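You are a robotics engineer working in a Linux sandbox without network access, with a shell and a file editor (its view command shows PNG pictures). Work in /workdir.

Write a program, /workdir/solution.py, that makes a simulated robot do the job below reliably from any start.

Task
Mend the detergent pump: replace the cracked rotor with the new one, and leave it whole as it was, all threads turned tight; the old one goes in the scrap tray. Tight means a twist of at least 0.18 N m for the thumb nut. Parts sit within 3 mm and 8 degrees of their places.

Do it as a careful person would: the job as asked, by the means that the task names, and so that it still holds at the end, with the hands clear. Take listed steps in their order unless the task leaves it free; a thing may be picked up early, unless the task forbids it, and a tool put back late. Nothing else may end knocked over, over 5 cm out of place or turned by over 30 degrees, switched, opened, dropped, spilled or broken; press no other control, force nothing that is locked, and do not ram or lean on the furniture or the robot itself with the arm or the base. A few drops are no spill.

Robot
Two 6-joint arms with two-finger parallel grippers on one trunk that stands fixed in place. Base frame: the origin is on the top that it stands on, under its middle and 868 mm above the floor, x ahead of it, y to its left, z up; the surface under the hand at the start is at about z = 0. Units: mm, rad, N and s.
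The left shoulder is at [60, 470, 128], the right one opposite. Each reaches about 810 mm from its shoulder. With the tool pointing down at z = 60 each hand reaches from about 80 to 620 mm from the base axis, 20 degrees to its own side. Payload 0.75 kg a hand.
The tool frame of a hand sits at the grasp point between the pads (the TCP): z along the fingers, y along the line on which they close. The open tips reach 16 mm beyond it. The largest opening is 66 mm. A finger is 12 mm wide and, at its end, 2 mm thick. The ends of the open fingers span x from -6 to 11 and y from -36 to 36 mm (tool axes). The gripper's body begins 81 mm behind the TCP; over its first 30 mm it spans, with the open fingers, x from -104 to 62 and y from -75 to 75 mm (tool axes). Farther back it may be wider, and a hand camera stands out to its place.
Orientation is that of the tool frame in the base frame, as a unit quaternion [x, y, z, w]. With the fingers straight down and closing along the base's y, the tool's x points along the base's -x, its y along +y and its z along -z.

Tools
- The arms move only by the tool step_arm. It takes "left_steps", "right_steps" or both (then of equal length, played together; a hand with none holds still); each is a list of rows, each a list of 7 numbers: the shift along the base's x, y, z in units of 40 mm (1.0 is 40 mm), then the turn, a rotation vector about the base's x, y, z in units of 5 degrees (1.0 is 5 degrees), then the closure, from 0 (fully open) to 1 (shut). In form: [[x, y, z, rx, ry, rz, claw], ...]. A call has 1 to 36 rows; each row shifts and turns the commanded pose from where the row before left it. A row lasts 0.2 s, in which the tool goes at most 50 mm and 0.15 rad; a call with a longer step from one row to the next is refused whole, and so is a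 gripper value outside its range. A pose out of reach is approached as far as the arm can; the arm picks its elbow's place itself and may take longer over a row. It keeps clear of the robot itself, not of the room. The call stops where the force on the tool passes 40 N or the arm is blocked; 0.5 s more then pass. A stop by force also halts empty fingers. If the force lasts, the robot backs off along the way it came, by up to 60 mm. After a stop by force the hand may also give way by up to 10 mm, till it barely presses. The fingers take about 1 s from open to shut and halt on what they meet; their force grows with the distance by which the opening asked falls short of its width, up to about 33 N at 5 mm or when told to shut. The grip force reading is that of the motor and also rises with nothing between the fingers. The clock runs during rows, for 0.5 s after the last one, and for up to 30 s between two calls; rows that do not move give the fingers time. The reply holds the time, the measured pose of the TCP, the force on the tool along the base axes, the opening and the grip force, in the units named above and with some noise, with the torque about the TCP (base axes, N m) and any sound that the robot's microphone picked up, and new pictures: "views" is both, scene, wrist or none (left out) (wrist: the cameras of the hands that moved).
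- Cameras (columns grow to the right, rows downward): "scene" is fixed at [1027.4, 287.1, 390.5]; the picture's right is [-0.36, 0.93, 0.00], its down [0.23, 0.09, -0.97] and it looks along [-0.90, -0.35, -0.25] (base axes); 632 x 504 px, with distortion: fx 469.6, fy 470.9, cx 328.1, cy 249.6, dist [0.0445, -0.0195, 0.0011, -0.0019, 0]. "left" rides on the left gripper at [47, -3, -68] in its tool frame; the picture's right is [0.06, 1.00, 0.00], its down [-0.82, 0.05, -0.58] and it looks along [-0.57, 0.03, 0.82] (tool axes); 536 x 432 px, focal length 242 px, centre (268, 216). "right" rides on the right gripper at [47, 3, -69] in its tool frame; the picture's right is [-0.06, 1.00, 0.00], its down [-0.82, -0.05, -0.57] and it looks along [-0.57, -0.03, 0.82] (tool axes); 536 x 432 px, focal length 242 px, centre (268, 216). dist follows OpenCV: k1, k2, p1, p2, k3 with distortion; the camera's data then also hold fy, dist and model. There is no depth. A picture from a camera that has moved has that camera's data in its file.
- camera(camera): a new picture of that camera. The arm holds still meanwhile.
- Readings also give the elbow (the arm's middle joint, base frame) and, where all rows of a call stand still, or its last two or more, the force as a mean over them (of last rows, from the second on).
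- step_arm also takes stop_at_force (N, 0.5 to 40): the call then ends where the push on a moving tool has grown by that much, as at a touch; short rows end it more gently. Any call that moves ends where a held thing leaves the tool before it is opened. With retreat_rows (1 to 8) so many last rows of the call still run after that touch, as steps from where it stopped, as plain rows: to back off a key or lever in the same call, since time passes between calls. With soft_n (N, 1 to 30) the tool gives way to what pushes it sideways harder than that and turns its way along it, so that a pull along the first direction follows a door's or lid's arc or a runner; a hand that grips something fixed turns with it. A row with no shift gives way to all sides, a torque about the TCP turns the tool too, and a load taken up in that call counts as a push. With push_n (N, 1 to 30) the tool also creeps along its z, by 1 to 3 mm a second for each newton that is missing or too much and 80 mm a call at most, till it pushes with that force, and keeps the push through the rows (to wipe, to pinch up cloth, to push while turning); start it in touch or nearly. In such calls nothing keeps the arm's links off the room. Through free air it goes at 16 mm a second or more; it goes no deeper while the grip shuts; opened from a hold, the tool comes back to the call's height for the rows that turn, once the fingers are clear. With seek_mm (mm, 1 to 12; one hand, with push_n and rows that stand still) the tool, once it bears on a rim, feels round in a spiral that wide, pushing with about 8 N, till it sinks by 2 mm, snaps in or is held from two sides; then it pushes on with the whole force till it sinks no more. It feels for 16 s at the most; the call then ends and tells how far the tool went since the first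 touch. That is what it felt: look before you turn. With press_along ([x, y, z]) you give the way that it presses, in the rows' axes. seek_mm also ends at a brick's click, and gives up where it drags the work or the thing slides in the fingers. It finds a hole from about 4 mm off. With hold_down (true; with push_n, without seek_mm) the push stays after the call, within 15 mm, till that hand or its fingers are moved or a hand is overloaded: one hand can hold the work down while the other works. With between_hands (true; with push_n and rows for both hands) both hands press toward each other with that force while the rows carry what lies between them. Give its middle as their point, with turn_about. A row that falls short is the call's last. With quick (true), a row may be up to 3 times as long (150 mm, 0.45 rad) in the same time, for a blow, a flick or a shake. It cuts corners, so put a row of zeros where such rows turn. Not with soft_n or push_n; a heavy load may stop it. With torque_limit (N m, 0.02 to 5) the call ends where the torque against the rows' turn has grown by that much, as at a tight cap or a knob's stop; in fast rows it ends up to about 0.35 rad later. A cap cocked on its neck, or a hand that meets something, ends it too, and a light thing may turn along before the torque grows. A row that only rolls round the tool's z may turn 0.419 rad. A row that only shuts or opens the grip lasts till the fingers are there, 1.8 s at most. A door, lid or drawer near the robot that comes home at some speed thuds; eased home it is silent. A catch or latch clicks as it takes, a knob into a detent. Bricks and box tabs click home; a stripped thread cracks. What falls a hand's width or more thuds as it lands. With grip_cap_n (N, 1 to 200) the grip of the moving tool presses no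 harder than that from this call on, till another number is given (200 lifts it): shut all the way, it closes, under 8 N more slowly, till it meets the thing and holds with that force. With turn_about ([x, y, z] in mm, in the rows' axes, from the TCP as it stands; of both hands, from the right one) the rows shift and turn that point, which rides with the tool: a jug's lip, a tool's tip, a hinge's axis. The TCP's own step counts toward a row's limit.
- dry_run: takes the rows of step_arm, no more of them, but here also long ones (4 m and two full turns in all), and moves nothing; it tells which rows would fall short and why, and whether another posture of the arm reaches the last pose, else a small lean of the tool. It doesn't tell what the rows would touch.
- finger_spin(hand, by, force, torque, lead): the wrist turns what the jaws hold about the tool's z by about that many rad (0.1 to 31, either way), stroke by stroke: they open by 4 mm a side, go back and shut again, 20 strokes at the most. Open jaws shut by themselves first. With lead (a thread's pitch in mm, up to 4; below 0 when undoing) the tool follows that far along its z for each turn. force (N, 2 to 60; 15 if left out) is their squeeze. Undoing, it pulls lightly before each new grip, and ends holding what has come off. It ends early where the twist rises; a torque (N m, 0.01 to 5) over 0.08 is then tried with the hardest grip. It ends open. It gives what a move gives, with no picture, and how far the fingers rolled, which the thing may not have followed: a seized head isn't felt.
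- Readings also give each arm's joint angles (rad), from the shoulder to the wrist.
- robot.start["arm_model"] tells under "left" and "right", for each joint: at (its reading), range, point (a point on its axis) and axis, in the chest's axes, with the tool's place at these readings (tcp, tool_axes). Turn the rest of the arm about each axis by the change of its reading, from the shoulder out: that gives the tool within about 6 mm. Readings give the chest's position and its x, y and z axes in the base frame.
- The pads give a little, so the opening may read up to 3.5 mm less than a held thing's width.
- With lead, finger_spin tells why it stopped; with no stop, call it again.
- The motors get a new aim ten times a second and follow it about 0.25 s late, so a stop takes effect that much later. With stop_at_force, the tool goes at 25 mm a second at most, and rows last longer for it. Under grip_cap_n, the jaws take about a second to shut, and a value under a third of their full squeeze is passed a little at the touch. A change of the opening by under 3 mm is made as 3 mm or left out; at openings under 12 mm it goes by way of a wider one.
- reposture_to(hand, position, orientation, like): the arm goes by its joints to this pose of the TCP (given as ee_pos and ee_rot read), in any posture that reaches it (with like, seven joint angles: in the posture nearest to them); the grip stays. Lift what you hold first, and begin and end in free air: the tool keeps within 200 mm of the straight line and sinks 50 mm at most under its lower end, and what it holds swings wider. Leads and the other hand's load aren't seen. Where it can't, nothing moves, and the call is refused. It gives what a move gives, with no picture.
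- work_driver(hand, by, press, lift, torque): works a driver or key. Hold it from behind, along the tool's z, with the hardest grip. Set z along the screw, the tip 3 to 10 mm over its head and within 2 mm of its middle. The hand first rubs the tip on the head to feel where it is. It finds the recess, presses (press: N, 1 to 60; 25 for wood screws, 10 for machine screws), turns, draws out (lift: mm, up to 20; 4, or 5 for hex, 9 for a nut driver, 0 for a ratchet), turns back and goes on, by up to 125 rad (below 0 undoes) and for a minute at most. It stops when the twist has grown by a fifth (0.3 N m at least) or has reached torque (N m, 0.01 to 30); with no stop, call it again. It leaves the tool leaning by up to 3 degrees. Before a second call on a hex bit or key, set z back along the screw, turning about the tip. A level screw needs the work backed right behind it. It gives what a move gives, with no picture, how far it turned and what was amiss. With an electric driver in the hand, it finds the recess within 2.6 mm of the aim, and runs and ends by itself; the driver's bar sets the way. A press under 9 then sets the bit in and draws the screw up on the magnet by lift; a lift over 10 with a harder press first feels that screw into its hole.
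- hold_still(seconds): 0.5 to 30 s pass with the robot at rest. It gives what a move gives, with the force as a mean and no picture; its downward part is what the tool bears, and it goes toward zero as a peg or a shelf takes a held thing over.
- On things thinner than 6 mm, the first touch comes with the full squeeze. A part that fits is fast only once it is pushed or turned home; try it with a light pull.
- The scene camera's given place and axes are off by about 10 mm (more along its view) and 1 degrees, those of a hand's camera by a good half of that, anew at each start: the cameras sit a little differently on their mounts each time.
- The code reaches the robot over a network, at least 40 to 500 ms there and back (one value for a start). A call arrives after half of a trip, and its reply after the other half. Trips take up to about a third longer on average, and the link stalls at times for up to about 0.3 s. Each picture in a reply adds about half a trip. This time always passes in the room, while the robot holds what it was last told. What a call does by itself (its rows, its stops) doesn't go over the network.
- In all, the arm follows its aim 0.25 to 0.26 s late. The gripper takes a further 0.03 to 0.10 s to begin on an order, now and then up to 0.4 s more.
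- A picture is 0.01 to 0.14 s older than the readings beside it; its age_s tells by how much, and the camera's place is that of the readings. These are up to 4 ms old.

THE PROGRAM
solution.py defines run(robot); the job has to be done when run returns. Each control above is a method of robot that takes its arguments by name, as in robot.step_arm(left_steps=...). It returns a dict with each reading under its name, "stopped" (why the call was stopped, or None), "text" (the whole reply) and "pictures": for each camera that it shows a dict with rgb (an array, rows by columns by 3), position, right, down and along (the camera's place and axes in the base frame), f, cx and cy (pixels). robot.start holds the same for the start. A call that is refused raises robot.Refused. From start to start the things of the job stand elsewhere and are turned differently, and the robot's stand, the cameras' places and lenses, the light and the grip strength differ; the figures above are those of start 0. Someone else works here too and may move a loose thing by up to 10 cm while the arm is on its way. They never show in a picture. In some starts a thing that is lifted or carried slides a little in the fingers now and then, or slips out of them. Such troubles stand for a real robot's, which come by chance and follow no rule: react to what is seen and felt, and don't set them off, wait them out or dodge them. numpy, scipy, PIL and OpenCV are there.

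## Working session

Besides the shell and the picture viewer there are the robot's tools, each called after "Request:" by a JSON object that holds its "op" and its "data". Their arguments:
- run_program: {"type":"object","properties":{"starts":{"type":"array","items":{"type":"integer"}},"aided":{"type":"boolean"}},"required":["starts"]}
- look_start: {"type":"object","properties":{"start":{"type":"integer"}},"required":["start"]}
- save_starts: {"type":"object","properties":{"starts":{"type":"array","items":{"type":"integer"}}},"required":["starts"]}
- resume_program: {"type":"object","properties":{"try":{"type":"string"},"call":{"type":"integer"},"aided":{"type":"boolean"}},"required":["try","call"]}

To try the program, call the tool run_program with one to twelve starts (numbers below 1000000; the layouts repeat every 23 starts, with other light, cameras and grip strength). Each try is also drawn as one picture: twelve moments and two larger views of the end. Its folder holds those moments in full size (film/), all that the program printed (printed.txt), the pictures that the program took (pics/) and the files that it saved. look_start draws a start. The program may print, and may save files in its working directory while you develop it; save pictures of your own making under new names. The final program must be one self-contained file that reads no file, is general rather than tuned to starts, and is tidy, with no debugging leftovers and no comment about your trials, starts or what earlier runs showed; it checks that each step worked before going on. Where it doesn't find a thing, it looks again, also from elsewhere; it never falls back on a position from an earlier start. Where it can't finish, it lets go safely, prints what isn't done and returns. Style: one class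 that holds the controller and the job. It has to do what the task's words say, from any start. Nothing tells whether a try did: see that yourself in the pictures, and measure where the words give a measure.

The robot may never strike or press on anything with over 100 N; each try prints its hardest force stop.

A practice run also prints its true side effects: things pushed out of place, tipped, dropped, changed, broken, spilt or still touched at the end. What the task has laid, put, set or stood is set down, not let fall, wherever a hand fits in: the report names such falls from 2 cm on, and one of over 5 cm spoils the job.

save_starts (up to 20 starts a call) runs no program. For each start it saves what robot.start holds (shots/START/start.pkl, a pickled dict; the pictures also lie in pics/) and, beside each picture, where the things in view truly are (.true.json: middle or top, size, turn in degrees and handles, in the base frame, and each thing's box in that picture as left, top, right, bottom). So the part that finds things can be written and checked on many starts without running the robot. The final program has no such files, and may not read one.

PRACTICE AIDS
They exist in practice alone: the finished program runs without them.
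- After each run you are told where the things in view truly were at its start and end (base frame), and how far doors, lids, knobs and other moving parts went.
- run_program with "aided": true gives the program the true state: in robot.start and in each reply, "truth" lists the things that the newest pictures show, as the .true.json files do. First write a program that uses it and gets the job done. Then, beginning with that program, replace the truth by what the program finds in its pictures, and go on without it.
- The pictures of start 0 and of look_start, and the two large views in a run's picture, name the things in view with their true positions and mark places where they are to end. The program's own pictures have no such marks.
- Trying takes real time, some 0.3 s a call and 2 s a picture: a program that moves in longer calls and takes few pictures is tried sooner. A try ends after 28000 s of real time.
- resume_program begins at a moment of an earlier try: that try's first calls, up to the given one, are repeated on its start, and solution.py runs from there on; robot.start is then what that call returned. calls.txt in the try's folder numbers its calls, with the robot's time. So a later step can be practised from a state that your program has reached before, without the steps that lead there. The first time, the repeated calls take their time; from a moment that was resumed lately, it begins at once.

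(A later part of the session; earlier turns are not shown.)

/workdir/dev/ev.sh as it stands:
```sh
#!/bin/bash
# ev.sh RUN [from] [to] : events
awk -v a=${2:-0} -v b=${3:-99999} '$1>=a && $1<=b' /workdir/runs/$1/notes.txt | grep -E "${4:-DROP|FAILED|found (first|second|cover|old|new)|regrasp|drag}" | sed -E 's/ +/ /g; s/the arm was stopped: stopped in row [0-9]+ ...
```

```bash
cd /workdir && sed -n 830,1250p dev/job.py
```

```text
        """Takes a loose thing, looking again on the way down; tells whether it hangs straight and firm."""
        hold = self.best_hold(name, self.locate(name))
        if hold is None or sum(apart(self.loose[name], other) < 30 for other in self.vain) > 3:
            self.vain = []
            self.drag_clear(name)
            raise RuntimeError(f'the {name} lay too close to something else')
        self.vain.append(self.loose[name] @ inverse(hold))
        self.set_fingers(opening_for(name, hold))
        clear = 24 - np.median(solid(name, hold)[:, 2]) + THINGS[name]['size'][2] / 2
        for back in (45, clear, clear, clear):
            target = self.loose[name] @ inverse(hold) @ pose((0, 0, -back))
            if back == clear:
                self.move(target, tolerance=2.5)
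            else:
                self.travel(self.within_reach(target), tolerance=2.5)
            if not self.remeasure(self.look(), name):
                self.lose(name, self.loose[name])
                raise RuntimeError(f'the {name} has been moved')
            if back == clear and np.linalg.norm((inverse(target) @ self.loose[name] @ inverse(hold))[:2, 3]) < 2.5:
                break
        self.grip(name, self.loose[name], hold)
        self.vain = []
        del self.loose[name]
        self.rise(20)
        seen = self.look()['hold seen']
        return seen and self.hold[2, 2] < -np.cos(0.2) and self.hold[2, 3] < hold_on(name)[2, 3] + 4

    def take(self, name):
        """Picks a thing up so that it hangs straight under the hand; if need be, stands it upright first."""
        for _ in range(6):
            place = self.loose[name]
            spot = None if self.is_aside(name) else self.free_spot(name)
            if self.pick_up(name):
                return
            self.note('regrasp', name, self.hold[:3, 2], self.hold[:3, 3])  #D
            below = pose((*middle(name, self.hand() @ self.hold)[:2, 3], 0), (0, 0, heading(place)))
            if spot is None:
                spot = below if self.hold[2, 2] < -np.cos(0.2) and apart(below, place) < 15 else self.free_spot(name)
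            self.set_down(spot)
        raise RuntimeError(f'the {name} could not be taken straight')

    def is_aside(self, name):
        """Whether a thing stands upright on the table."""
        place = self.loose[name]
        return tilt(place) < 0.05 and place[2, 3] < 8 and not self.in_tray(place, 0)

    def in_tray(self, place, margin):
        return bool((np.abs((inverse(self.loose['tray']) @ place)[:2, 3]) < (50 - margin, 40 - margin)).all())

    def put_aside(self, name):
        """Sees to it that a part that has come off the pump stands on the table."""
        if not self.is_aside(name):
            spot = self.free_spot(name)
            self.pick_up(name)
            self.set_down(spot)

    def suited(self, places):
        """Of places for the held thing, each with a weight for what speaks against it, the one that suits best."""
        def merit(option):
            against, place = option
            target = place @ inverse(self.hold)
            room = min(self.room_for(target, opening_for(self.held, self.hold), boxes), 15)
            if room < 4:
                return room - 100
            return room - against - abs(self.joints_for(target)[5] - self.joints[5])

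        boxes = self.obstacles()
        return max(places, key=merit)[1]

    def resting_place(self, spot):
        """The held thing's frame when it is down on a spot, as upright as the hand's lean allows."""
        name, places = self.held, []
        lean = np.clip(lean_of(self.hold[:3, 2]), LEANS[0], LEANS[-1]) if abs(self.hold[1, 2]) < 0.7 else 0
        turns = (0, np.pi) if name == 'cover' and abs(lean) < 0.2 else np.arange(12) * np.pi / 6
        for share in (1, 0.6, 0) if abs(lean) > 0.2 else (1,):
            hand = pose(turn=(0, np.pi + share * lean, 0))
            hand = pose(turn=(0, 0, -heading(hand @ self.hold))) @ hand
            lowest = np.vstack([solid(name, hand @ self.hold), carried(hand, FINGERTIPS)])[:, 2].min()
            lying = pose((*-middle(name, hand @ self.hold)[:2, 3], -lowest)) @ hand @ self.hold
            places += [(40 * (1 - share), spot @ pose(turn=(0, 0, turn)) @ lying) for turn in turns]
        return self.suited(places)

    def set_down(self, spot, in_tray=False):
        name, place = self.held, self.resting_place(spot)
        self.note('set down', name, self.show(place), 'tilt', np.degrees(tilt(place)), 'hand lean', lean_of((place @ inverse(self.hold))[2, :3]))  #D
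        self.travel(raised(place @ inverse(self.hold), 35))
        view = self.look()
        if in_tray and not (self.remeasure(view, 'tray') and self.in_tray(place, 28)):
            return self.set_down(self.locate('tray') @ pose((0, 0, TRAY_FLOOR)))
        self.move(raised(place @ inverse(self.hold), 9), tolerance=2.5, pace=10)
        sure = self.look()['hold seen'] and tilt(place) < 0.2 and self.hold[2, 2] < -np.cos(0.2)
        if self.touch(raised(place @ inverse(self.hold), -1 if sure else -5), depth=0.5) > (6 if sure else 14):
            raise RuntimeError(f'something lies under the {name}')
        self.touch(self.hand())
        self.loose[name] = pose((*place[:2, 3], spot[2, 3]), (0, 0, heading(place)))
        self.lost = None if sure else name
        self.release()
        self.rise(40)
        if self.lost:
            self.find_lost()

    def line_up(self, place, height):
        """Brings the held thing exactly over a place on the pump."""
        self.travel(raised(place @ inverse(self.hold), height + 22))
        self.look()
        for _ in range(4):
            self.move(raised(place @ inverse(self.hold), height), tolerance=0.8, pace=8, tries=4)
            self.look()
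            miss = gap(self.hand() @ self.hold, raised(place, height))
            self.note('  lined up', miss[:3], np.degrees(miss[3:]))  #D
            if np.linalg.norm(miss * (1, 1, 0.2, 20, 20, 20)) < 1:
                break

    def insert(self, place, height, slack):
        """Lowers the held thing from a height onto its seat, feeling for the fit where it catches."""
        target = place @ inverse(self.hold)
        left = height
        while left > slack:
            step = max(left - 5, -0.5)
            now = step + self.touch(raised(target, step), depth=1)
            for depth, size in ((5, 1.5), (7, 3)):
                if now > max(left - 3, slack):
                    now += self.wiggle(raised(target, now), depth, size)
            stalled, left = now > left - 1, now
            if stalled and left > slack + 2.5:
                raise RuntimeError(f'the {self.held} does not go home')
            if stalled:
                break
        self.touch(raised(target, left), depth=4)
        self.touch(self.hand())

    # ------------------------------------------------------------ the thumb nuts

    def nut_seat(self, nut, height=0):
        return self.pump(STUDS[nut], NUT_SEAT + height)

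    def over_nut(self, nut, height, roll):
        """The hand's pose for a nut that stands at a height over its seat, with the last joint at roll."""
        return self.rolled(self.nut_seat(nut, height) @ inverse(hold_on(nut)), roll)

    def approach_nut(self, nut, roll):
        self.set_fingers(opening_for(nut, hold_on(nut)))
        self.travel(self.over_nut(nut, 28, roll), tolerance=3)
        self.look()

    def measure_nut(self, nut):
        """Looks how far the nut on a stud stands above its seat."""
        guess = self.nut_seat(nut, self.nuts_on[nut])
        place, good, share = self.measure([self.look()], nut, guess, (0.4, 0.4, 3, 0.003, 0.003, 1e-3), (8, 5, 3, 2))
        self.note('    measure', nut, self.show(place), good, share)  #D
        if good < 20 or share < 0.55:
            self.lose(nut, guess)
            raise RuntimeError(f'the {nut} is not on its stud')
        self.nuts_on[nut] = place[2, 3] - NUT_SEAT

    def grip_nut(self, nut, roll, force=200):
        self.move(self.over_nut(nut, self.nuts_on[nut], roll), tolerance=3.5)
        self.measure_nut(nut)
        hold = hold_on(nut)
        self.grip(nut, self.over_nut(nut, self.nuts_on[nut], roll) @ hold, hold, force, tolerance=1.6)
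        self.note('  nut', nut, 'height', self.nuts_on[nut], self.hold[:3, 3])  #D

    def turn_nut(self, angle, depth=0.0, pace=0.41, **options):
        """Turns the held nut along its thread, pressing it by depth; tells whether it went all the way."""
        before = self.joints[5]
        if depth:
            self.drive(self.rest + self.pressing(depth))
        axis = self.forward(self.command)[0] @ self.hold
        off_axis, aslant = np.linalg.norm(self.hold[:2, 3]), np.linalg.norm(self.hold[:2, 2])
        count = int(abs(angle) / min(pace, 1.7 / (off_axis + 0.1), 0.045 / (aslant + 0.01))) + 1
        through = self.follow([axis @ pose((0, 0, PITCH * part / (2 * np.pi)), (0, 0, part)) @ inverse(self.hold)
                               for part in np.linspace(0, angle, count + 1)[1:]], **options)
        if through:
            self.rest = self.command - self.pressing(depth)
        self.nuts_on[self.held] += PITCH * (self.joints[5] - before) / (2 * np.pi)
        self.note('  turned', self.joints[5] - before, 'of', angle, 'T', self.reading['left_ft_torque'], 'F', self.reading['left_contact_force'], 'w', self.reading['left_width'], self.show(self.hand()))  #D
        return through

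    def nut_is_free(self):
        """Tries the held nut with a light pull."""
        rest, height = self.rest, self.hand()[2, 3]
        self.drive(rest + self.pressing(-11), pace=5)
        self.drive(self.command)
        self.note('  pull: rise', self.hand()[2, 3] - height, 'F', self.reading['left_contact_force'])  #D
        if self.hand()[2, 3] > height + 2.5 or self.reading['left_contact_force'][2] > -4:
            self.rest = self.command
            del self.nuts_on[self.held]
            self.arm_drop()  #D
            return True
        self.drive(rest, pace=5)
        return False

    def remove_nut(self, nut):
        if nut not in self.nuts_on:
            return self.put_aside(nut)
        spot = self.free_spot(nut)
        self.approach_nut(nut, -ROLL_RANGE)
        for _ in range(14):
            self.grip_nut(nut, -ROLL_RANGE)
            self.turn_nut(2 * ROLL_RANGE)
            if self.nuts_on[nut] > 4.5 and self.nut_is_free():
                return self.set_down(spot)
            self.release()
        raise RuntimeError(f'the {nut} does not come off')

    def start_nut(self, nut):
        """Sets a nut on its stud and turns it till its thread has taken."""
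        self.take(nut)
        self.hold = self.hold @ pose(turn=(0, 0, -heading(inverse(hold_on(nut)) @ self.hold)))
        for _ in range(3):
            place = self.over_nut(nut, 6.5, ROLL_RANGE) @ hold_on(nut)
            self.line_up(place, 6)
            self.insert(place, 6, slack=1.1)
            self.nuts_on[nut] = (self.hand() @ self.hold)[2, 3] - NUT_SEAT
            self.turn_nut(-2 * ROLL_RANGE, depth=5, torque_limit=0.2)
            if not self.nut_is_free():
                return self.release()
        raise RuntimeError(f'the {nut} does not take the thread')

    def tighten(self, nut):
        """Turns a nut on in small steps with the hardest grip; tells whether it bore the twist of a tight one."""
        friction = max(0.06, np.median(self.idle_twists or [0]))
        self.grip_nut(nut, 0)
        twist = 0
        for _ in range(14):
            self.turn_nut(-0.05)
            twist = max(twist, self.reading['left_ft_torque'][2] - friction)
            if twist > WELL_TIGHT:
                break
        self.release()
        self.note('tightened', nut, twist, 'friction', friction)  #D
        return twist > TIGHT

    def fit_nut(self, nut):
        if nut in self.nuts_on:
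            self.approach_nut(nut, ROLL_RANGE)
        else:
            self.start_nut(nut)
        tight = False
        for _ in range(12):
            self.grip_nut(nut, ROLL_RANGE, 25)
            near_seat = self.nuts_on[nut] < NEARLY_DOWN
            free = self.turn_nut(-2 * ROLL_RANGE, 3, 0.2 if near_seat else 0.41, torque_limit=0.16)
            if free and not near_seat:
                self.idle_twists.append(self.reading['left_ft_torque'][2])
            self.release()
            tight = not free and self.tighten(nut)
            if tight:
                break
        self.measure_nut(nut)
        self.note('final nut height', self.nuts_on[nut])  #D
        if self.nuts_on[nut] > NEARLY_DOWN:
            self.remove_nut(nut)
            raise RuntimeError(f'the {nut} did not go down to the cover')
        if not tight:
            raise RuntimeError(f'the {nut} does not get tight')
        self.rise(30)

    # ------------------------------------------------------------ the cover and the rotors

    def lift_off(self, name, place):
        """Takes a part straight up off the pump."""
        hold = min((hold_on(name, turn) for turn in (0, np.pi)),
                   key=lambda hold: abs(self.joints_for(place @ inverse(hold))[5]))
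        self.set_fingers(opening_for(name, hold))
        self.travel(raised(place @ inverse(hold), 50))
        self.look()
        self.move(raised(place @ inverse(hold), 22), tolerance=1.5)
        self.look()
        self.grip(name, place, hold)
        self.has_cover &= name != 'cover'
        self.rotor = None if name == self.rotor else self.rotor
        for step in (6, 13, 24):
            self.touch(raised(place @ inverse(hold), step), pace=5)

    def remove_cover(self):
        if not self.has_cover:
            return self.put_aside('cover')
        spot = self.free_spot('cover')
        self.lift_off('cover', self.pump(z=COVER_SEAT))
        self.set_down(spot)

    def is_scrapped(self):
        """Looks whether the cracked rotor lies in the tray."""
        view = self.look_from(self.viewpoint(self.locate('tray'), 150))
        return any(self.in_tray(patch, 4) for patch in self.patches(view, 'old rotor'))

    def scrap_rotor(self):
        if self.rotor == 'old rotor':
            self.locate('tray')
            self.lift_off('old rotor', self.pump(z=ROTOR_SEAT))
        elif self.is_scrapped():
            return
        else:
            self.take('old rotor')
        self.set_down(self.loose['tray'] @ pose((0, 0, TRAY_FLOOR)), in_tray=True)
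        if not self.is_scrapped():
            raise RuntimeError('the cracked rotor is not in the tray')

    def fit_part(self, name, seat, height, reversed_against):
        """Takes a part, lowers it from a height onto its seat on the pump, lets go and checks how it sits."""
        self.take(name)
        place = self.suited([(0, seat), (reversed_against, seat @ pose(turn=(0, 0, np.pi)))])
        self.line_up(place, height)
        self.insert(place, height, slack=2.5)
        self.rotor, self.has_cover = 'new rotor', name == 'cover'
        try:
            self.release()
            self.rise(25)
            found, good, share = self.measure([self.look()], name, place, (1, 1, 3, 0.02, 0.02, 0.1), (10, 6, 3, 2))
            miss = gap(found, place)
            self.note('seated', name, self.show(found), good, share)  #D
            if good < 20 or share < 0.4 or np.linalg.norm(miss[:3]) > 2.8 or np.linalg.norm(miss[3:]) > 0.12:
                raise RuntimeError(f'the {name} does not sit in its place')
        except (RuntimeError, self.robot.Refused):
            self.lose(name, place)
            raise

    def fit_rotor(self):
        self.fit_part('new rotor', self.pump(z=ROTOR_SEAT), 16, reversed_against=0)

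    def fit_cover(self):
        self.fit_part('cover', self.pump(z=COVER_SEAT), 22, reversed_against=20)

    # ------------------------------------------------------------ the job

    def clear_hand(self):
        """Lifts the hand clear, and sets down what it still holds."""
        if self.held in self.nuts_on:
            self.release()
        elif self.held and not self.holds():
            self.lose(self.held, self.hand() @ self.hold)
            self.release()
        elif not self.held and self.claw == 1:
            self.set_fingers(min(self.reading['left_width'] + 14, FULL_OPENING))
        self.rise(self.cruise_level(self.hand()) + 10 - self.hand()[2, 3])
        if self.held:
            self.set_down(self.free_spot(self.held))

    def give_up(self):
        """Empties the hand, if need be by lowering what it holds onto whatever is below, and lifts it clear."""
        try:
            self.clear_hand()
        except (RuntimeError, self.robot.Refused):
            with suppress(RuntimeError, self.robot.Refused):
                for _ in range(30 if self.held else 0):
                    if self.touch(raised(self.hand(), -8)) > 5:
                        break
            with suppress(RuntimeError, self.robot.Refused):
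                if self.held:
                    self.release()
                self.rise(40)

    def attempt(self, step, *arguments):
        """Runs a step till it works; returns None then, else why it failed the last time."""
        reason = None
        for _ in range(TRIES):
            try:
                if reason:
                    self.clear_hand()
                if self.lost:
                    self.find_lost()
                self.snap()  #D
                self.note('STEP', step.__name__, *arguments)  #D
                step(*arguments)
                return None
            except (RuntimeError, self.robot.Refused) as error:
                reason = str(error)
                self.note('FAILED', step.__name__, reason)  #D
                if reason != 'dropped': print(f"{len(self.log)} {step.__name__}: {reason.replace('the arm was stopped: stopped in row ', '').replace('(left hand)', '')[:40]}")  #D
        return reason

    def withdraw(self):
        self.travel(self.viewpoint(self.pump(), 220))
        self.look()  #D

    def work(self, first=0):  #D
    def work(self):  #R
        steps = [('find the pump', self.survey),
                 ('find the tray', self.locate, 'tray'),
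                 ('find the new rotor', self.locate, 'new rotor'),
                 ('take off the first nut', self.remove_nut, 'first nut'),
                 ('take off the second nut', self.remove_nut, 'second nut'),
                 ('take off the cover', self.remove_cover),
                 ('put the cracked rotor in the tray', self.scrap_rotor),
                 ('fit the new rotor', self.fit_rotor),
                 ('fit the cover', self.fit_cover),
                 ('tighten the first nut', self.fit_nut, 'first nut'),
                 ('tighten the second nut', self.fit_nut, 'second nut'),
                 ('check that the cracked rotor is still in the tray', self.scrap_rotor),
                 ('lift the hand clear', self.withdraw)]
        for index, (_, *step) in enumerate(steps):
            if index < first: continue  #D
            self.step_index = index  #D
            reason = self.attempt(*step)
            if reason:
                self.give_up()
                print(f"Not done: step {index}: {reason}"); return  #D
                print(f"Not done: {'; '.join(words for words, *_ in steps[index:])} ({reason}).")
                return


DROP, MAX_DROPS, SEED = 0.0, 8, 0  #D
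def run(robot):
    import pickle, base64  #D
    RESUME = None  #D
    if RESUME:  #D
        job = PumpRepair.__new__(PumpRepair)  #D
        job.__dict__.update(pickle.loads(base64.b64decode(RESUME)), robot=robot, reading=robot.start, log=[], snaps={})  #D
    else:  #D
        job = PumpRepair(robot)  #D
    try:  #D
        job.work(getattr(job, 'step_index', 0))  #D
    except Exception:  #D
        import traceback; job.note(traceback.format_exc()); print(traceback.format_exc().strip().split('\n')[-1])  #D
    pickle.dump(dict(log=job.log, snaps=job.snaps, start={k: v for k, v in robot.start.items() if k != 'pictures'}, mount=job.given_mount, gains=job.gains), open('log.pkl', 'wb'))  #D
    PumpRepair(robot).work()  #R
```

```bash
cd /workdir && cat dev/vis.py
```

```text
from contextlib import suppress
from itertools import product

import cv2
import numpy as np
from scipy.ndimage import gaussian_filter1d
from scipy.spatial.transform import Rotation


# ---------------------------------------------------------------- poses (4 x 4, mm)

def pose(position=(0, 0, 0), turn=(0, 0, 0)):
    frame = np.eye(4)
    frame[:3, :3] = cv2.Rodrigues(np.array(turn, float))[0]
    frame[:3, 3] = position
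    return frame


def inverse(frame):
    return np.linalg.inv(frame)


def carried(frame, points):
    return np.asarray(points, float) @ frame[:3, :3].T + frame[:3, 3]


def nudged(frame, change):
    """Shifts a frame and turns it about its own origin, both in the parent's axes."""
    moved = pose(frame[:3, 3] + change[:3], change[3:6])
    moved[:3, :3] = moved[:3, :3] @ frame[:3, :3]
    return moved


def gap(frame, base):
    """The change with which nudged() takes base to frame."""
    turn = Rotation.from_matrix(frame[:3, :3] @ base[:3, :3].T).as_rotvec()
    return np.r_[frame[:3, 3] - base[:3, 3], turn]


def raised(frame, height):
    return pose((0, 0, height)) @ frame


def heading(frame):
    """The yaw of a level thing or of a hand that points down."""
    return np.arctan2(-frame[0, 1], frame[1, 1])


def tilt(frame):
    """The angle by which a thing is off upright."""
    return np.arccos(np.clip(frame[2, 2], -1, 1))


def apart(frame, other):
    """The distance between two frames, seen from above."""
    return np.linalg.norm(frame[:2, 3] - other[:2, 3])


def wrapped(angle, period=2 * np.pi):
    return (angle + period / 2) % period - period / 2


def hand_at(position, yaw):
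    return pose(position, (0, 0, yaw)) @ pose(turn=(0, np.pi, 0))


# ---------------------------------------------------------------- shapes
# A shape is a list of convex parts (points, colour channels), from back to front.
# A part's outline is sought where its channels fall off outward; without channels it only hides.

def slab(size_x, size_y, corner, heights, centre=(0, 0)):
    angles = np.linspace(0, np.pi / 2, 11)
    arc = np.c_[np.cos(angles), np.sin(angles)] * corner + (size_x / 2 - corner, size_y / 2 - corner)
    ring = np.vstack([arc * signs for signs in ((1, 1), (1, -1), (-1, 1), (-1, -1))]) + centre
    return np.vstack([np.c_[ring, np.full(len(ring), z)] for z in heights])


def disc(radius, heights, centre=(0, 0)):
    return slab(2 * radius, 2 * radius, radius, heights, centre)


def rounded_box(size_x, size_y, height, edge):
    insets = [(edge * (1 - np.cos(a)), edge * (1 - np.sin(a))) for a in np.linspace(0, np.pi / 2, 5)]
    return np.vstack([slab(size_x - 2 * side, size_y - 2 * side, edge - side, (top, height - top))
                      for side, top in insets])


def finger_shape(opening):
    parts = []
    for side in (-1, 1):
        tip = np.array([(9.05, side * (opening / 2 + 0.1), 16), (-1.65, side * (opening / 2 + 0.1), 16)])
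        back = np.array([(0.19, side * 0.47, -1), (-0.365, side * 0.097, -1)])
        parts.append((np.vstack([tip, tip + 26 * back]), ('finger',)))
        parts.append((np.vstack([tip + 24 * back, tip + 62 * back]), ()))
    return parts


def rotor_shape(colour):
    return [(disc(6.1, (0.5, 10.2), (0, -16.05)), ('grey',)),
            (disc(6.1, (0.5, 10.2), (0, 16.05)), ('grey',)),
            (rounded_box(16.6, 28.4, 11.5, 0.8), (colour,)),
            (np.vstack([disc(7.05, (11.5, 27.3)), disc(6.4, (28,))]), (colour,))]


def placed(shape, position):
    return [(points + position, channels) for points, channels in shape]


def pump_shape(rotor, has_cover, nut_heights):
    parts = [(slab(24, 164, 1, (0, 3.1)), ('blue',)), (rounded_box(89.7, 119.7, 50.3, 4.2), ('blue',))]
    if not has_cover:
        parts.append((disc(27.85, (50.3, 63.7)), ('pale',)))
        parts += [(disc(6.85, (50.3, 64), (0, stud)), ('pale',)) for stud in STUDS.values()]
    parts += [(slab(30, 7, 1, (53, 60), (-28, side)), ()) for side in (-14, 14)]
    if has_cover:
        parts += placed(COVER_SHAPE, (0, 0, COVER_SEAT))
    if rotor:
        knob = disc(7.05, (NUT_SEAT if has_cover else 61.5, 77.3))
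        parts.append((np.vstack([knob, disc(6.4, (78,))]), (THINGS[rotor]['colour'],)))
    else:
        parts.append((slab(7.45, 7.45, 0.7, (60.7,)), ('bright',)))
    for nut, stud in STUDS.items():
        if nut in nut_heights:
            parts += placed(NUT_SHAPE[1:3], (0, stud, NUT_SEAT + nut_heights[nut]))
        else:
            parts += [(disc(3, (64, 80), (0, stud)), ()), (disc(2.1, (82.1,), (0, stud)), ('bright',))]
    return parts


STUDS = {'first nut': -42, 'second nut': 42}
ROTOR_SEAT, COVER_SEAT, NUT_SEAT, TRAY_FLOOR = 50, 64, 74, 4
NUT_SHAPE = [(disc(7.5, (0, 7)), ('dark',)),
             (np.vstack([disc(12.3, (7.5, 14.1)), disc(10.75, (16,))]), ('dark',)),
             (disc(3.37, (16,)), ('hole',)),
             (disc(3.37, (0,)), ('hole',))]
COVER_SHAPE = [(slab(56, 110, 12.4, (10,)), ('pale', 'misty'))]
TRAY_SHAPE = [(slab(100, 80, 7, (0, 25)), ('red',))]

# size: of the bounding box; colour: how its pixels are told; tilts: rough ways in which it may lie (rad);
# width: between the fingers; waist: the height above its foot at which the pads take it.
NUT = {'shape': NUT_SHAPE, 'size': (26, 26, 16), 'colour': 'black', 'width': 25, 'waist': 11,
       'tilts': ((0, 0), (0.9, 0), (1.57, 0), (2.3, 0), (3.14, 0))}
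ROTOR = {'size': (17, 44, 28), 'width': 14, 'waist': 22,
         'tilts': ((0, 0), (0, 0.8), (0, 1.6), (0, 2.4), (0, 3.14), (0.8, 0), (1.6, 0), (2.4, 0))}
THINGS = {
    'first nut': NUT,
    'second nut': NUT,
    'cover': {'shape': COVER_SHAPE, 'size': (56, 110, 10), 'colour': 'misty', 'width': 56, 'waist': 8.5,
              'tilts': ((0, 0), (0.5, 0), (1, 0), (0, 0.5), (0, 1))},
    'old rotor': {**ROTOR, 'shape': rotor_shape('orange'), 'colour': 'orange'},
    'new rotor': {**ROTOR, 'shape': rotor_shape('green'), 'colour': 'green'},
    'tray': {'shape': TRAY_SHAPE, 'size': (100, 80, 25), 'colour': 'red', 'tilts': ((0, 0),)},
}


def solid(name, frame):
    """Points on a thing's surface."""
    parts = [(slab(56, 110, 12.4, (0, 10)), ())] if name == 'cover' else THINGS[name]['shape']
    return carried(frame, np.vstack([points for points, _ in parts]))


def middle(name, frame):
    """A level frame at a thing's middle."""
    return pose(carried(frame, (0, 0, THINGS[name]['size'][2] / 2)))


# ---------------------------------------------------------------- pictures

def colour_gains(rgb):
    """The factors that make the bare table grey."""
    pixels = rgb[:200:4, ::4].reshape(-1, 3).astype(np.float32)
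    plain = (pixels.min(1) > 0.65 * pixels.max(1)) & (pixels.min(1) > 70) & (pixels.max(1) < 245)
    if plain.sum() < 100:
        return np.ones(3, np.float32)
    return 1 / np.median(pixels[plain] / pixels[plain].mean(1, keepdims=True), 0)


def make_view(picture, gains):
    """A picture's lens and its colour channels."""
    red, green, blue = cv2.split(picture['rgb'].astype(np.float32) * gains)
    grey = (red + green + blue) / 3
    return {'focal': picture['f'], 'centre': np.array([picture['cx'], picture['cy']]) - 0.5,
            'size': np.array(grey.shape[::-1]), 'hidden': [], 'rgb': cv2.GaussianBlur(cv2.merge([red, green, blue]), (0, 0), 1),
            'bright': grey, 'dark': -grey, 'hole': -grey, 'finger': -grey, 'grey': -green, 'blue': -red,
            'misty': 4 * np.minimum(cv2.GaussianBlur((green + blue) / 2 - red, (0, 0), 1.2), 14),
            'pale': red - blue, 'orange': green - blue, 'green': green - (red + blue) / 2, 'red': red - green,
            'blueness': (blue - red) / (blue + red + 20)}


def colour_mask(view, colour):
    red, green, blue = cv2.split(view['rgb'] + 10)
    most, least = view['rgb'].max(2) + 10, view['rgb'].min(2) + 10
    table = np.percentile(most[:200], 65)
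    if colour == 'blue':
        return (blue > 1.5 * red) & (blue > 1.15 * green)
    if colour == 'green':
        return (green > 1.22 * red) & (green > 1.15 * blue)
    if colour == 'red':
        return (red > 1.7 * green) & (green < 1.25 * blue)
    if colour == 'orange':
        return (red > 1.15 * green) & (green > 1.2 * blue)
    if colour == 'black':
        return (most < 0.52 * table) & (least > 0.75 * most)
    if colour == 'misty':
        red, green, blue = cv2.split(cv2.GaussianBlur(view['rgb'], (0, 0), 1.5) + 1)
        tinted = (green > 1.02 * red) & (blue > 1.02 * red) & (blue < 1.3 * red)
        over_tray = (red > 1.08 * green) & (red < 1.3 * green) & (blue > 0.97 * green)
        return (tinted | over_tray) & (most > 0.45 * table)
    smooth = cv2.GaussianBlur(view['bright'], (0, 0), 1.5)
    return (least > 0.8 * most) & (most > 0.4 * table) & (np.hypot(*np.gradient(smooth)) < 6)


def without(mask, polygons, margin):
    """A mask from which these polygons, widened by margin pixels, are wiped."""
    mask = mask.astype(np.uint8)
    for polygon in polygons:
        corners = np.clip(np.round(polygon), -5000, 5000).astype(np.int32)
        cv2.fillConvexPoly(mask, corners, 0)
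        cv2.polylines(mask, [corners], True, 0, 2 * margin + 1)
    return mask


def blobs(view, colour, known=()):
    """The pixels of each patch of a colour that is neither the hand nor a known thing."""
    mask = without(colour_mask(view, colour), view['hidden'] + list(known), 1)
    mask = cv2.morphologyEx(mask, cv2.MORPH_OPEN, np.ones((5, 5) if colour == 'misty' else (3, 3)))
    count, labels, stats, _ = cv2.connectedComponentsWithStats(mask)
    return [np.argwhere(labels == label)[:, ::-1] for label in range(1, count) if stats[label, cv2.CC_STAT_AREA] > 25]


def on_level(view, pixels, height):
    """Where the rays through these pixels meet a level plane."""
    rays = np.c_[(pixels - view['centre']) / view['focal'], np.ones(len(pixels))] @ view['camera'][:3, :3].T
    eye = view['camera'][:3, 3]
    return eye + rays * (height - eye[2]) / np.minimum(rays[:, 2:], -0.05)


def patch_of(view, pixels, height):
    """A blob laid on a level plane: a frame at its middle with y along it, its breadth and its length."""
    centre, sides, angle = cv2.minAreaRect(on_level(view, pixels, height)[:, :2].astype(np.float32))
    yaw = np.radians(angle) + (np.pi / 2 if sides[0] > sides[1] else 0)
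    return pose((*centre, height), (0, 0, wrapped(yaw, np.pi))), min(sides), max(sides)


def project(view, points):
    return view['centre'] + view['focal'] * points[:, :2] / np.maximum(points[:, 2:], 5)


def hull(pixels):
    """The indices of the convex hull, ordered so that outward() points out of it."""
    return cv2.convexHull(pixels.astype(np.float32), returnPoints=False)[:, 0]


def outward(polygon):
    sides = np.roll(polygon, -1, 0) - polygon
    lengths = np.linalg.norm(sides, axis=1) + 1e-9
    return np.c_[sides[:, 1], -sides[:, 0]] / lengths[:, None], lengths


def silhouettes(view, shape, frame):
    """The polygon of each part of a shape whose frame is given in the camera's."""
    pixels = [project(view, carried(frame, points)) for points, _ in shape]
    return [part[hull(part)] for part in pixels]


def covered(polygon, pixels, margin=1.5):
    normals, _ = outward(polygon)
    return (pixels @ normals.T - (polygon * normals).sum(1) < margin).all(1)


def outline(view, points, frame):
    """Samples along a part's outline: its own points, their pixels and their outward normals."""
    seen = carried(frame, points)
    order = hull(project(view, seen))
    normals, lengths = outward(project(view, seen[order]))
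    ends = np.cumsum(lengths)
    count = int(np.clip(ends[-1] / 4, 12, 150))
    along = (np.arange(count) + 0.5) * ends[-1] / count
    side = np.searchsorted(ends, along)
    first, second = points[order[side]], points[np.roll(order, -1)[side]]
    samples = second + (first - second) * ((ends[side] - along) / lengths[side])[:, None]
    seen = carried(frame, samples)
    pixels = project(view, seen)
    shown = (seen[:, 2] > 20) & (pixels > 3).all(1) & (pixels < view['size'] - 4).all(1)
    return samples[shown], pixels[shown], normals[side][shown]


def find_edges(view, channels, pixels, normals, reach):
    """The best edge within reach pixels along each normal, and whether there is one."""
    steps = np.arange(-reach - 3, reach + 3.01, 0.5)
    grid = (pixels[:, None] + normals[:, None] * steps[:, None]).astype(np.float32)

    def profile(name):
        return cv2.remap(view[name], grid[..., 0], grid[..., 1], cv2.INTER_LINEAR, None, cv2.BORDER_REPLICATE)

    fall = np.max([-2 * gaussian_filter1d(profile(name), 1.6, order=1) for name in channels], 0)
    inner = fall[:, 6:-6]
    peak = (inner >= fall[:, 5:-7]) & (inner > fall[:, 7:-5]) & (inner > 2.5)
    if channels == ('blue',):
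        blueness = profile('blueness')
        peak &= (blueness[:, :-12] > 0.17) & (blueness[:, 12:] < 0.08)
    if channels == ('finger',):
        peak &= profile('bright')[:, 12:] > 70
    merit = peak * np.sqrt(np.abs(inner)) * np.exp(-0.5 * (steps[6:-6] / reach) ** 2)
    best = merit.argmax(1) + 6
    before, top, after = (fall[np.arange(len(pixels)), best + k] for k in (-1, 0, 1))
    offset = steps[best] + 0.25 * np.clip((before - after) / np.minimum(before - 2 * top + after, -1e-6), -1, 1)
    return pixels + normals * offset[:, None], merit.max(1) > 0


def match_shape(view, shape, frame, reach):
    """Pairs the visible outline of a shape with edges in the picture: its points, the edges and their normals."""
    eye_height = inverse(frame)[2, 3]
    shape = [(points, channels) for points, channels in shape
             if channels != ('hole',) or (eye_height > points[0, 2]) == (points[0, 2] > 0)]
    polygons = silhouettes(view, shape, frame)
    pairs, visible = [np.zeros((0, 7))], 0
    for index, (points, channels) in enumerate(shape):
        if not channels:
            continue
        samples, pixels, normals = outline(view, points, frame)
        free = np.ones(len(pixels), bool)
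        for polygon in view['hidden'] + [polygons[other] for other, part in enumerate(shape)
                                         if other > index or (other < index and part[1] == channels)]:
            free &= ~covered(polygon, pixels)
        if free.any():
            edges, found = find_edges(view, channels, pixels[free], normals[free], reach)
            pairs.append(np.c_[samples[free], edges, normals[free]][found])
            visible += free.sum()
    return np.split(np.vstack(pairs), (3, 5), axis=1), visible


def misfit(view, frame, samples, edges, normals):
    """For each sample, how it moves across its edge as the frame is nudged, and how far it lies off it."""
    seen = carried(frame, samples)
    depth = np.maximum(seen[:, 2:], 5)
    slope = np.c_[normals, -(normals * seen[:, :2]).sum(1) / depth[:, 0]] * view['focal'] / depth
    return np.c_[slope, np.cross(seen - frame[:3, 3], slope)], ((project(view, seen) - edges) * normals).sum(1)


def fit_shape(views, shape, frames_of, prior, covariance, reaches, start=None):
    """Fits the numbers from which frames_of() makes a shape's frame in the camera's of each view.

    Returns them, their covariance, the number of outline samples that lie on edges, and their share.
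    """
    numbers = np.array(prior if start is None else start, float)
    weight = np.linalg.inv(covariance)
    for reach in reaches:
        frames = frames_of(numbers)
        chains = np.array([[gap(moved, frame) / 1e-4 for moved, frame in zip(frames_of(numbers + step), frames)]
                           for step in np.eye(len(numbers)) * 1e-4]).transpose(1, 2, 0)
        pairs, visible = zip(*(match_shape(view, shape, frame, reach) for view, frame in zip(views, frames)))
        for scale in reach / np.array([2, 3, 4, 5]):
            slopes, misses = zip(*(misfit(view, frame, *pair)
                                   for view, frame, pair in zip(views, frames_of(numbers), pairs)))
            jacobian = np.vstack([slope @ chain for slope, chain in zip(slopes, chains)])
            miss = np.concatenate(misses)
            trust = 1 / (1 + (miss / max(scale, 0.8)) ** 2) ** 2
            normal = jacobian.T @ (jacobian * trust[:, None]) + weight
            numbers = numbers - np.linalg.solve(normal, jacobian.T @ (trust * miss) + weight @ (numbers - prior))
    good = int((np.abs(miss) < 1.2).sum())
    return numbers, np.linalg.inv(normal), good, good / max(sum(visible), 1)
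```

```bash
cd /workdir && ls runs | tail -30; W=200 dev/ev.sh 020_start19 0 9999 "DROP|FAILED|found (first|second|cover|old|new)|regrasp|drag|STEP|set down"
```

```text
015_start0
015_start1
015_start10
015_start12
015_start3
015_start8
016_start1
017_start14
017_start15
017_start16
017_start17
017_start18
017_start20
017_start21
017_start22
018_start1
019_start16
019_start17
019_start2
019_start4
019_start5
019_start6
019_start7
019_start9
020_start11
020_start13
020_start19
020_start4
020_start5
020_start9
0 STEP survey
14 STEP locate tray
22 STEP locate new rotor
36 found new rotor [227.1 -45.5 15.5 ] tilt 0. yaw 21.2 rel [ -41.5 -267.9 1.5 ] [([226.0, -49.0, 14.0], 112.0, 0)]
36 STEP remove_nut first nut
111 set down first nut [-105.0 0. 0.0 0. 0.0 90. ] tilt 0.0 hand lean -0.
116 DROP first nut [-104.3 0.8 36.4 -0.3 0.3 90.0]
116 FAILED remove_nut dropped
129 found first nut [163.5 225.3 8.5 ] tilt 0. yaw 28.2 rel [-106.1 2.7 0.5 ] [([270.0, 262.0, 82.0], -90.0, 0), ([164.0, 223.0, 8.0], 17.0, 0)]
129 STEP remove_nut first nut
129 STEP remove_nut second nut
199 set down second nut [105. 0. 0. 0. -0.0 90. ] tilt 0.0 hand lean -0.
211 STEP remove_cover
230 set down cover [ 104.9 -105. 0.0 -0. 0.1 -0. ] tilt 0.1 hand lean -0.
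232 DROP cover [ 45.5 -46.7 125.3 -0.0 0.4 -89.9]
232 FAILED remove_cover dropped
243 found cover [270.1 222.5 68.9] tilt 0. yaw -0.3 rel [ 0.4 0.3 63.9] [([271.0, 220.0, 69.0], -90.0, 0)]
243 STEP remove_cover
259 set down cover [-104.9 -105. 0.0 -0. -0.1 0. ] tilt 0.1 hand lean -0.
263 DROP cover [-104.7 -108.0 71.5 -0.7 -0.0 -90.2]
263 FAILED remove_cover dropped
274 found cover [164.5 117.9 5.6 ] tilt 0. yaw 0.4 rel [-104.8 -104.5 0.6 ] [([165.0, 115.0, 5.0], -89.0, 0)]
274 STEP remove_cover
274 STEP scrap_rotor
289 set down old rotor [-52.4 119.8 2.4 0.0 0.0 4.0] tilt 0.0 hand lean 0.
290 DROP old rotor [ 2.1 1.3 136.8 0.4 0.3 -0.1]
290 FAILED scrap_rotor dropped
302 found old rotor [269.8 222.3 63.7] tilt 0. yaw -0.1 rel [ 0.1 0.1 49.7] [([270.0, 220.0, 64.0], -90.0, 0)]
302 STEP scrap_rotor
324 set down old rotor [-52.3 119.7 2.2 -0.1 -0.0 34.0] tilt 0.1 hand lean 0.0
327 DROP old rotor [ -55.7 116.1 137.4 0.1 -0.5 -146.1]
327 FAILED scrap_rotor dropped
339 found old rotor [220.8 345.8 18.3] tilt 0. yaw -145.3 rel [-49.3 123.4 4.3] [([221.0, 344.0, 18.0], -56.0, 0)]
339 STEP scrap_rotor
343 STEP fit_rotor
380 STEP fit_cover
419 STEP fit_nut first nut
532 STEP fit_nut second nut
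545 FAILED fit_nut the held thing left the tool
558 found second nut [370.9 222.2 8.8] tilt 0. yaw 148.4 rel [101.1 0.4 0.8] [([372.0, 221.0, 8.0], 10.0, 0), ([270.0, 178.0, 82.0], 91.0, 0)]
558 STEP fit_nut second nut
580 FAILED fit_nut the held thing left the tool
593 found second nut [327.6 130.8 8.8] tilt 0. yaw 36.3 rel [ 58.2 -91.0 0.8] [([328.0, 129.0, 8.0], -84.0, 0), ([270.0, 178.0, 82.0], 91.0, 0)]
593 STEP fit_nut second nut
707 STEP scrap_rotor
711 STEP withdraw
```

```bash
cd /workdir && W=200 dev/ev.sh 020_start9 0 9999 "DROP|FAILED|found (first|second|cover|old|new)|regrasp|drag|STEP|set down|pick"; echo; W=200 dev/ev.sh 020_start11 0 9999 "DROP|FAILED|found (first|second|cover|old|new)|regrasp|drag|STEP|set down|pick"
```

```text
0 STEP survey
14 STEP locate tray
22 STEP locate new rotor
30 found new rotor [176.5 109.8 15.5 ] tilt 0. yaw -83.1 rel [ -83.9 -115.5 1.5 ] [([181.0, 102.0, 14.0], -171.0, 0)]
30 STEP remove_nut first nut
102 set down first nut [-105.0 0. 0.0 -0. 0.0 90. ] tilt 0.0 hand lean -0.
113 STEP remove_nut second nut
183 set down second nut [-104.9 -60. 0.0 -0. -0.1 90. ] tilt 0.1 hand lean 0.
187 DROP second nut [-105.7 -58.6 56.9 -0.0 -0.0 90.0]
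187 FAILED remove_nut dropped
200 found second nut [184.4 150.2 8.3] tilt 177.9 yaw -127.3 rel [-77.7 -74.5 16.3] [([192.0, 145.0, 8.0], 107.0, 180), ([165.0, 224.0, 8.0], 12.0, 0)]
200 STEP remove_nut second nut
204 pick second nut [-74.1 -74.2 16.5 -1.6 0.7 55.8] merit -14.7 room 6.3 hold up [0.5 0. 0.8] hand lean -0.5
216 set down second nut [-97.4 58.5 16.2 10.1 -53.1 180. ] tilt 109.2 hand lean 0.6
218 FAILED remove_nut the held thing left the tool
230 found second nut [160.3 230.6 10.2 ] tilt 0. yaw 9.4 rel [-105.3 4.5 2.2 ] [([146.0, 176.0, 8.0], 39.0, 180), ([165.0, 224.0, 8.0], 12.0, 0)]
230 STEP remove_nut second nut
230 STEP remove_cover
242 set down cover [ -0. 149.9 0.5 -0.2 0. 90. ] tilt 0.2 hand lean 0.0
254 STEP scrap_rotor
269 set down old rotor [91.5 14.2 2.4 -0.1 0.0 3.8] tilt 0.1 hand lean 0.0
271 DROP old rotor [ 75.3 13.3 134.8 0.0 0.5 2.7 ]
271 FAILED scrap_rotor dropped
289 found old rotor [ 12.6 187.0 14.5 ] tilt 0. yaw -102.8 rel [-251.0 -45.4 0.5 ] [([19.0, 173.0, 14.0], 169.0, 0)]
289 STEP scrap_rotor
295 pick old rotor [-250.2 -45.0 0.6 0. -0. 79.2] merit 23.2 room 39. hold up [ 0. 0. -1.] hand lean 0.
307 set down old rotor [ 89.1 12.0 3.1 -0.1 0.0 154.0] tilt 0.1 hand lean -0.
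308 FAILED scrap_rotor the held thing left the tool
321 found old rotor [ 15.2 189.2 14.3] tilt 0. yaw -81.4 rel [-248.5 -43.2 0.3] [([20.0, 175.0, 14.0], -169.0, 0)]
321 STEP scrap_rotor
327 pick old rotor [-248.4 -42.9 0.6 0. 0. 101.2] merit 24.0 room 40.1 hold up [ 0. 0. -1.] hand lean 0.
339 set down old rotor [ 89.2 12.2 3.2 -0.1 0.0 154.0] tilt 0.1 hand lean -0.0
355 STEP fit_rotor
357 pick new rotor [ -84.3 -115.7 1.5 0. 0. -80.6] merit 23.2 room 34.6 hold up [ 0. 0. -1.] hand lean 0.
384 STEP fit_cover
387 pick cover [ 0.2 146.8 -0.1 -0. -0. 88.2] merit 24.0 room 25.6 hold up [ 0. 0. -1.] hand lean -0.
416 STEP fit_nut first nut
427 found first nut [151.0 238.1 9.8] tilt 0. yaw 13.5 rel [-114.9 11.5 1.8] [([146.0, 176.0, 8.0], 39.0, 180), ([156.0, 232.0, 8.0], 21.0, 0)]
427 pick first nut [-114.9 11.5 1.8 -0. 0. 16.0] merit 15.8 room 4.4 hold up [ 0. 0. -1.] hand lean 0.
441 FAILED fit_nut the held thing left the tool
454 found first nut [155.2 204.2 12.7] tilt 144.4 yaw -94.7 rel [-112.9 -25.0 19.2] [([146.0, 176.0, 8.0], 39.0, 180), ([162.0, 199.0, 8.0], -173.0, 180)]
454 STEP fit_nut first nut
458 pick first nut [-112.9 -25.0 19.1 20.1 -26.4 85.4] merit -19.1 room 6.1 hold up [-0.6 0. 0.8] hand lean 0.3
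474 FAILED fit_nut the force on the tool passed its limit at 51 N (the readings are from after the stop)
475 STEP fit_nut first nut
490 found first nut [151.9 200.3 11.1] tilt 160.1 yaw 161.3 rel [-114.6 -27.6 18.7 ] [([146.0, 176.0, 8.0], 39.0, 180), ([162.0, 199.0, 8.0], -173.0, 180)]
490 pick first nut [-114.6 -27.6 18.7 11.1 -15.9 163.8 ] merit -17.0 room 6.9 hold up [0.5 0. 0.8] hand lean -0.3
499 FAILED fit_nut the first nut has been moved
510 found first nut [141.9 186.1 13.6] tilt 109.7 yaw -169.8 rel [-118.3 -34.1 16.3] [([146.0, 176.0, 8.0], 39.0, 180), ([162.0, 199.0, 8.0], -173.0, 180)]
510 STEP fit_nut first nut
514 pick first nut [-116.5 -35.5 16.4 -38.8 37.5 177.8 ] merit 6.0 room 15.9 hold up [ 0.9 0. -0.4] hand lean -0.7
532 regrasp first nut [ 0.9 -0.0 -0.4] [-2.9 0. 19.4]
532 set down first nut [-92.2 72.2 3.3 -19.7 16.2 120. ] tilt 26.4 hand lean 0.6
534 DROP first nut [-108.5 -21.2 133.9 23.7 -35.7 -55.8]
534 FAILED fit_nut dropped
546 found first nut [154.2 195.8 14.0] tilt 41.7 yaw 138.1 rel [-113.3 -34.7 8.0] [([146.0, 175.0, 8.0], 39.0, 180), ([162.0, 191.0, 14.0], 156.0, 145)]
546 STEP fit_nut first nut
550 pick first nut [-113.6 -34.6 8.0 -29.3 26.0 138.0] merit 0.9 room 4.1 hold up [-0.6 0. -0.7] hand lean 0.
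555 FAILED fit_nut the first nut has been moved
566 found first nut [153.9 195.7 12.7] tilt 35.0 yaw 130.9 rel [-113.4 -33.8 6.1] [([146.0, 175.0, 8.0], 39.0, 180), ([162.0, 191.0, 14.0], 156.0, 145)]
566 STEP fit_nut first nut
570 pick first nut [-113.3 -33.9 6.3 -23.6 22.5 134.4 ] merit 1.9 room 6.1 hold up [ 0.7 0. -0.6] hand lean 0.3
583 regrasp first nut [ 0.7 -0. -0.6] [-6.4 0.0 17.6]
583 set down first nut [-91.1 74.2 1.3 -5.3 8.5 90. ] tilt 10.1 hand lean 0.6
586 DROP first nut [ -97.1 70.5 73.3 18.0 -29.6 -148.5]
586 FAILED fit_nut dropped
599 found first nut [190.7 297.6 10.0] tilt 176.8 yaw -34.6 rel [-78.2 72.4 18.0] [([146.0, 175.0, 8.0], 39.0, 180), ([194.0, 293.0, 8.0], 110.0, 180)]
599 STEP fit_nut first nut
605 pick first nut [-77.6 72.6 18.1 1.6 -3.1 146.7] merit -10.2 room 13.8 hold up [0.6 0. 0.7] hand lean -0.7
616 FAILED fit_nut the hand did not get to its place
622 FAILED fit_nut the hand did not get to its place
622 STEP fit_nut first nut
643 pick first nut [-77.0 71.9 11.9 1.2 -3.2 144.4] merit -13.8 room 11.7 hold up [0.4 0. 0.8] hand lean -0.5
661 regrasp first nut [0.4 0. 0.8] [ 1.0 -0.1 4.2]
661 set down first nut [ 86.9 -96.6 16.9 47.5 -21.9 30. ] tilt 113.8 hand lean 0.6
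662 DROP first nut [-68.2 68.5 124.6 12.6 -29.8 26.0]
662 FAILED fit_nut dropped
678 found first nut [202.3 262.1 8.8] tilt 177.2 yaw 52.7 rel [-65.1 37.9 16.8] [([146.0, 175.0, 8.0], 39.0, 180), ([205.0, 258.0, 8.0], 163.0, 180)]
678 STEP fit_nut first nut
688 pick first nut [ -65.4 37.6 17.1 -1.3 -2.1 -128.5] merit -16.0 room 5.9 hold up [0.4 0. 0.8] hand lean -0.5
711 regrasp first nut [0.4 0. 0.9 ] [-1.1 -0.0 6.7]
711 set down first nut [ 89.0 -97.1 17.2 50.9 -6.9 120. ] tilt 116.2 hand lean 0.6
721 FAILED fit_nut the hand did not get to its place
727 FAILED fit_nut the hand did not get to its place
733 FAILED fit_nut the hand did not get to its place
754 set down first nut [-96.3 70.7 15.7 30.8 -45.6 60. ] tilt 106.1 hand lean 0.6
787 found first nut [140.8 180.9 8.5] tilt 176.8 yaw -10.7 rel [-122.3 -45.9 16.5] [([146.0, 175.0, 8.0], 39.0, 180), ([135.0, 438.0, 13.0], 105.0, 90)]

0 STEP survey
14 STEP locate tray
22 STEP locate new rotor
30 found new rotor [490.1 88.3 15.5 ] tilt 0. yaw -86.6 rel [ 165.8 -136.7 1.5] [([488.0, 85.0, 14.0], 2.0, 0)]
30 STEP remove_nut first nut
102 set down first nut [-104.9 -0. 0.0 0. -0.0 90. ] tilt 0.0 hand lean -0.
113 STEP remove_nut second nut
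180 set down second nut [105.0 -0. 0.0 -0. -0.1 90. ] tilt 0.1 hand lean -0.
183 DROP second nut [105.7 -0.4 123.3 0.3 0.2 89.4]
183 FAILED remove_nut dropped
260 FAILED remove_nut the second nut was not found
322 FAILED remove_nut the second nut was not found
394 FAILED remove_nut the second nut was not found
470 FAILED remove_nut the second nut was not found
538 FAILED remove_nut the second nut was not found
609 FAILED remove_nut the second nut was not found
688 FAILED remove_nut the second nut was not found
766 FAILED remove_nut the second nut was not found
832 FAILED remove_nut the second nut was not found
912 FAILED remove_nut the second nut was not found
978 FAILED remove_nut the second nut was not found
```

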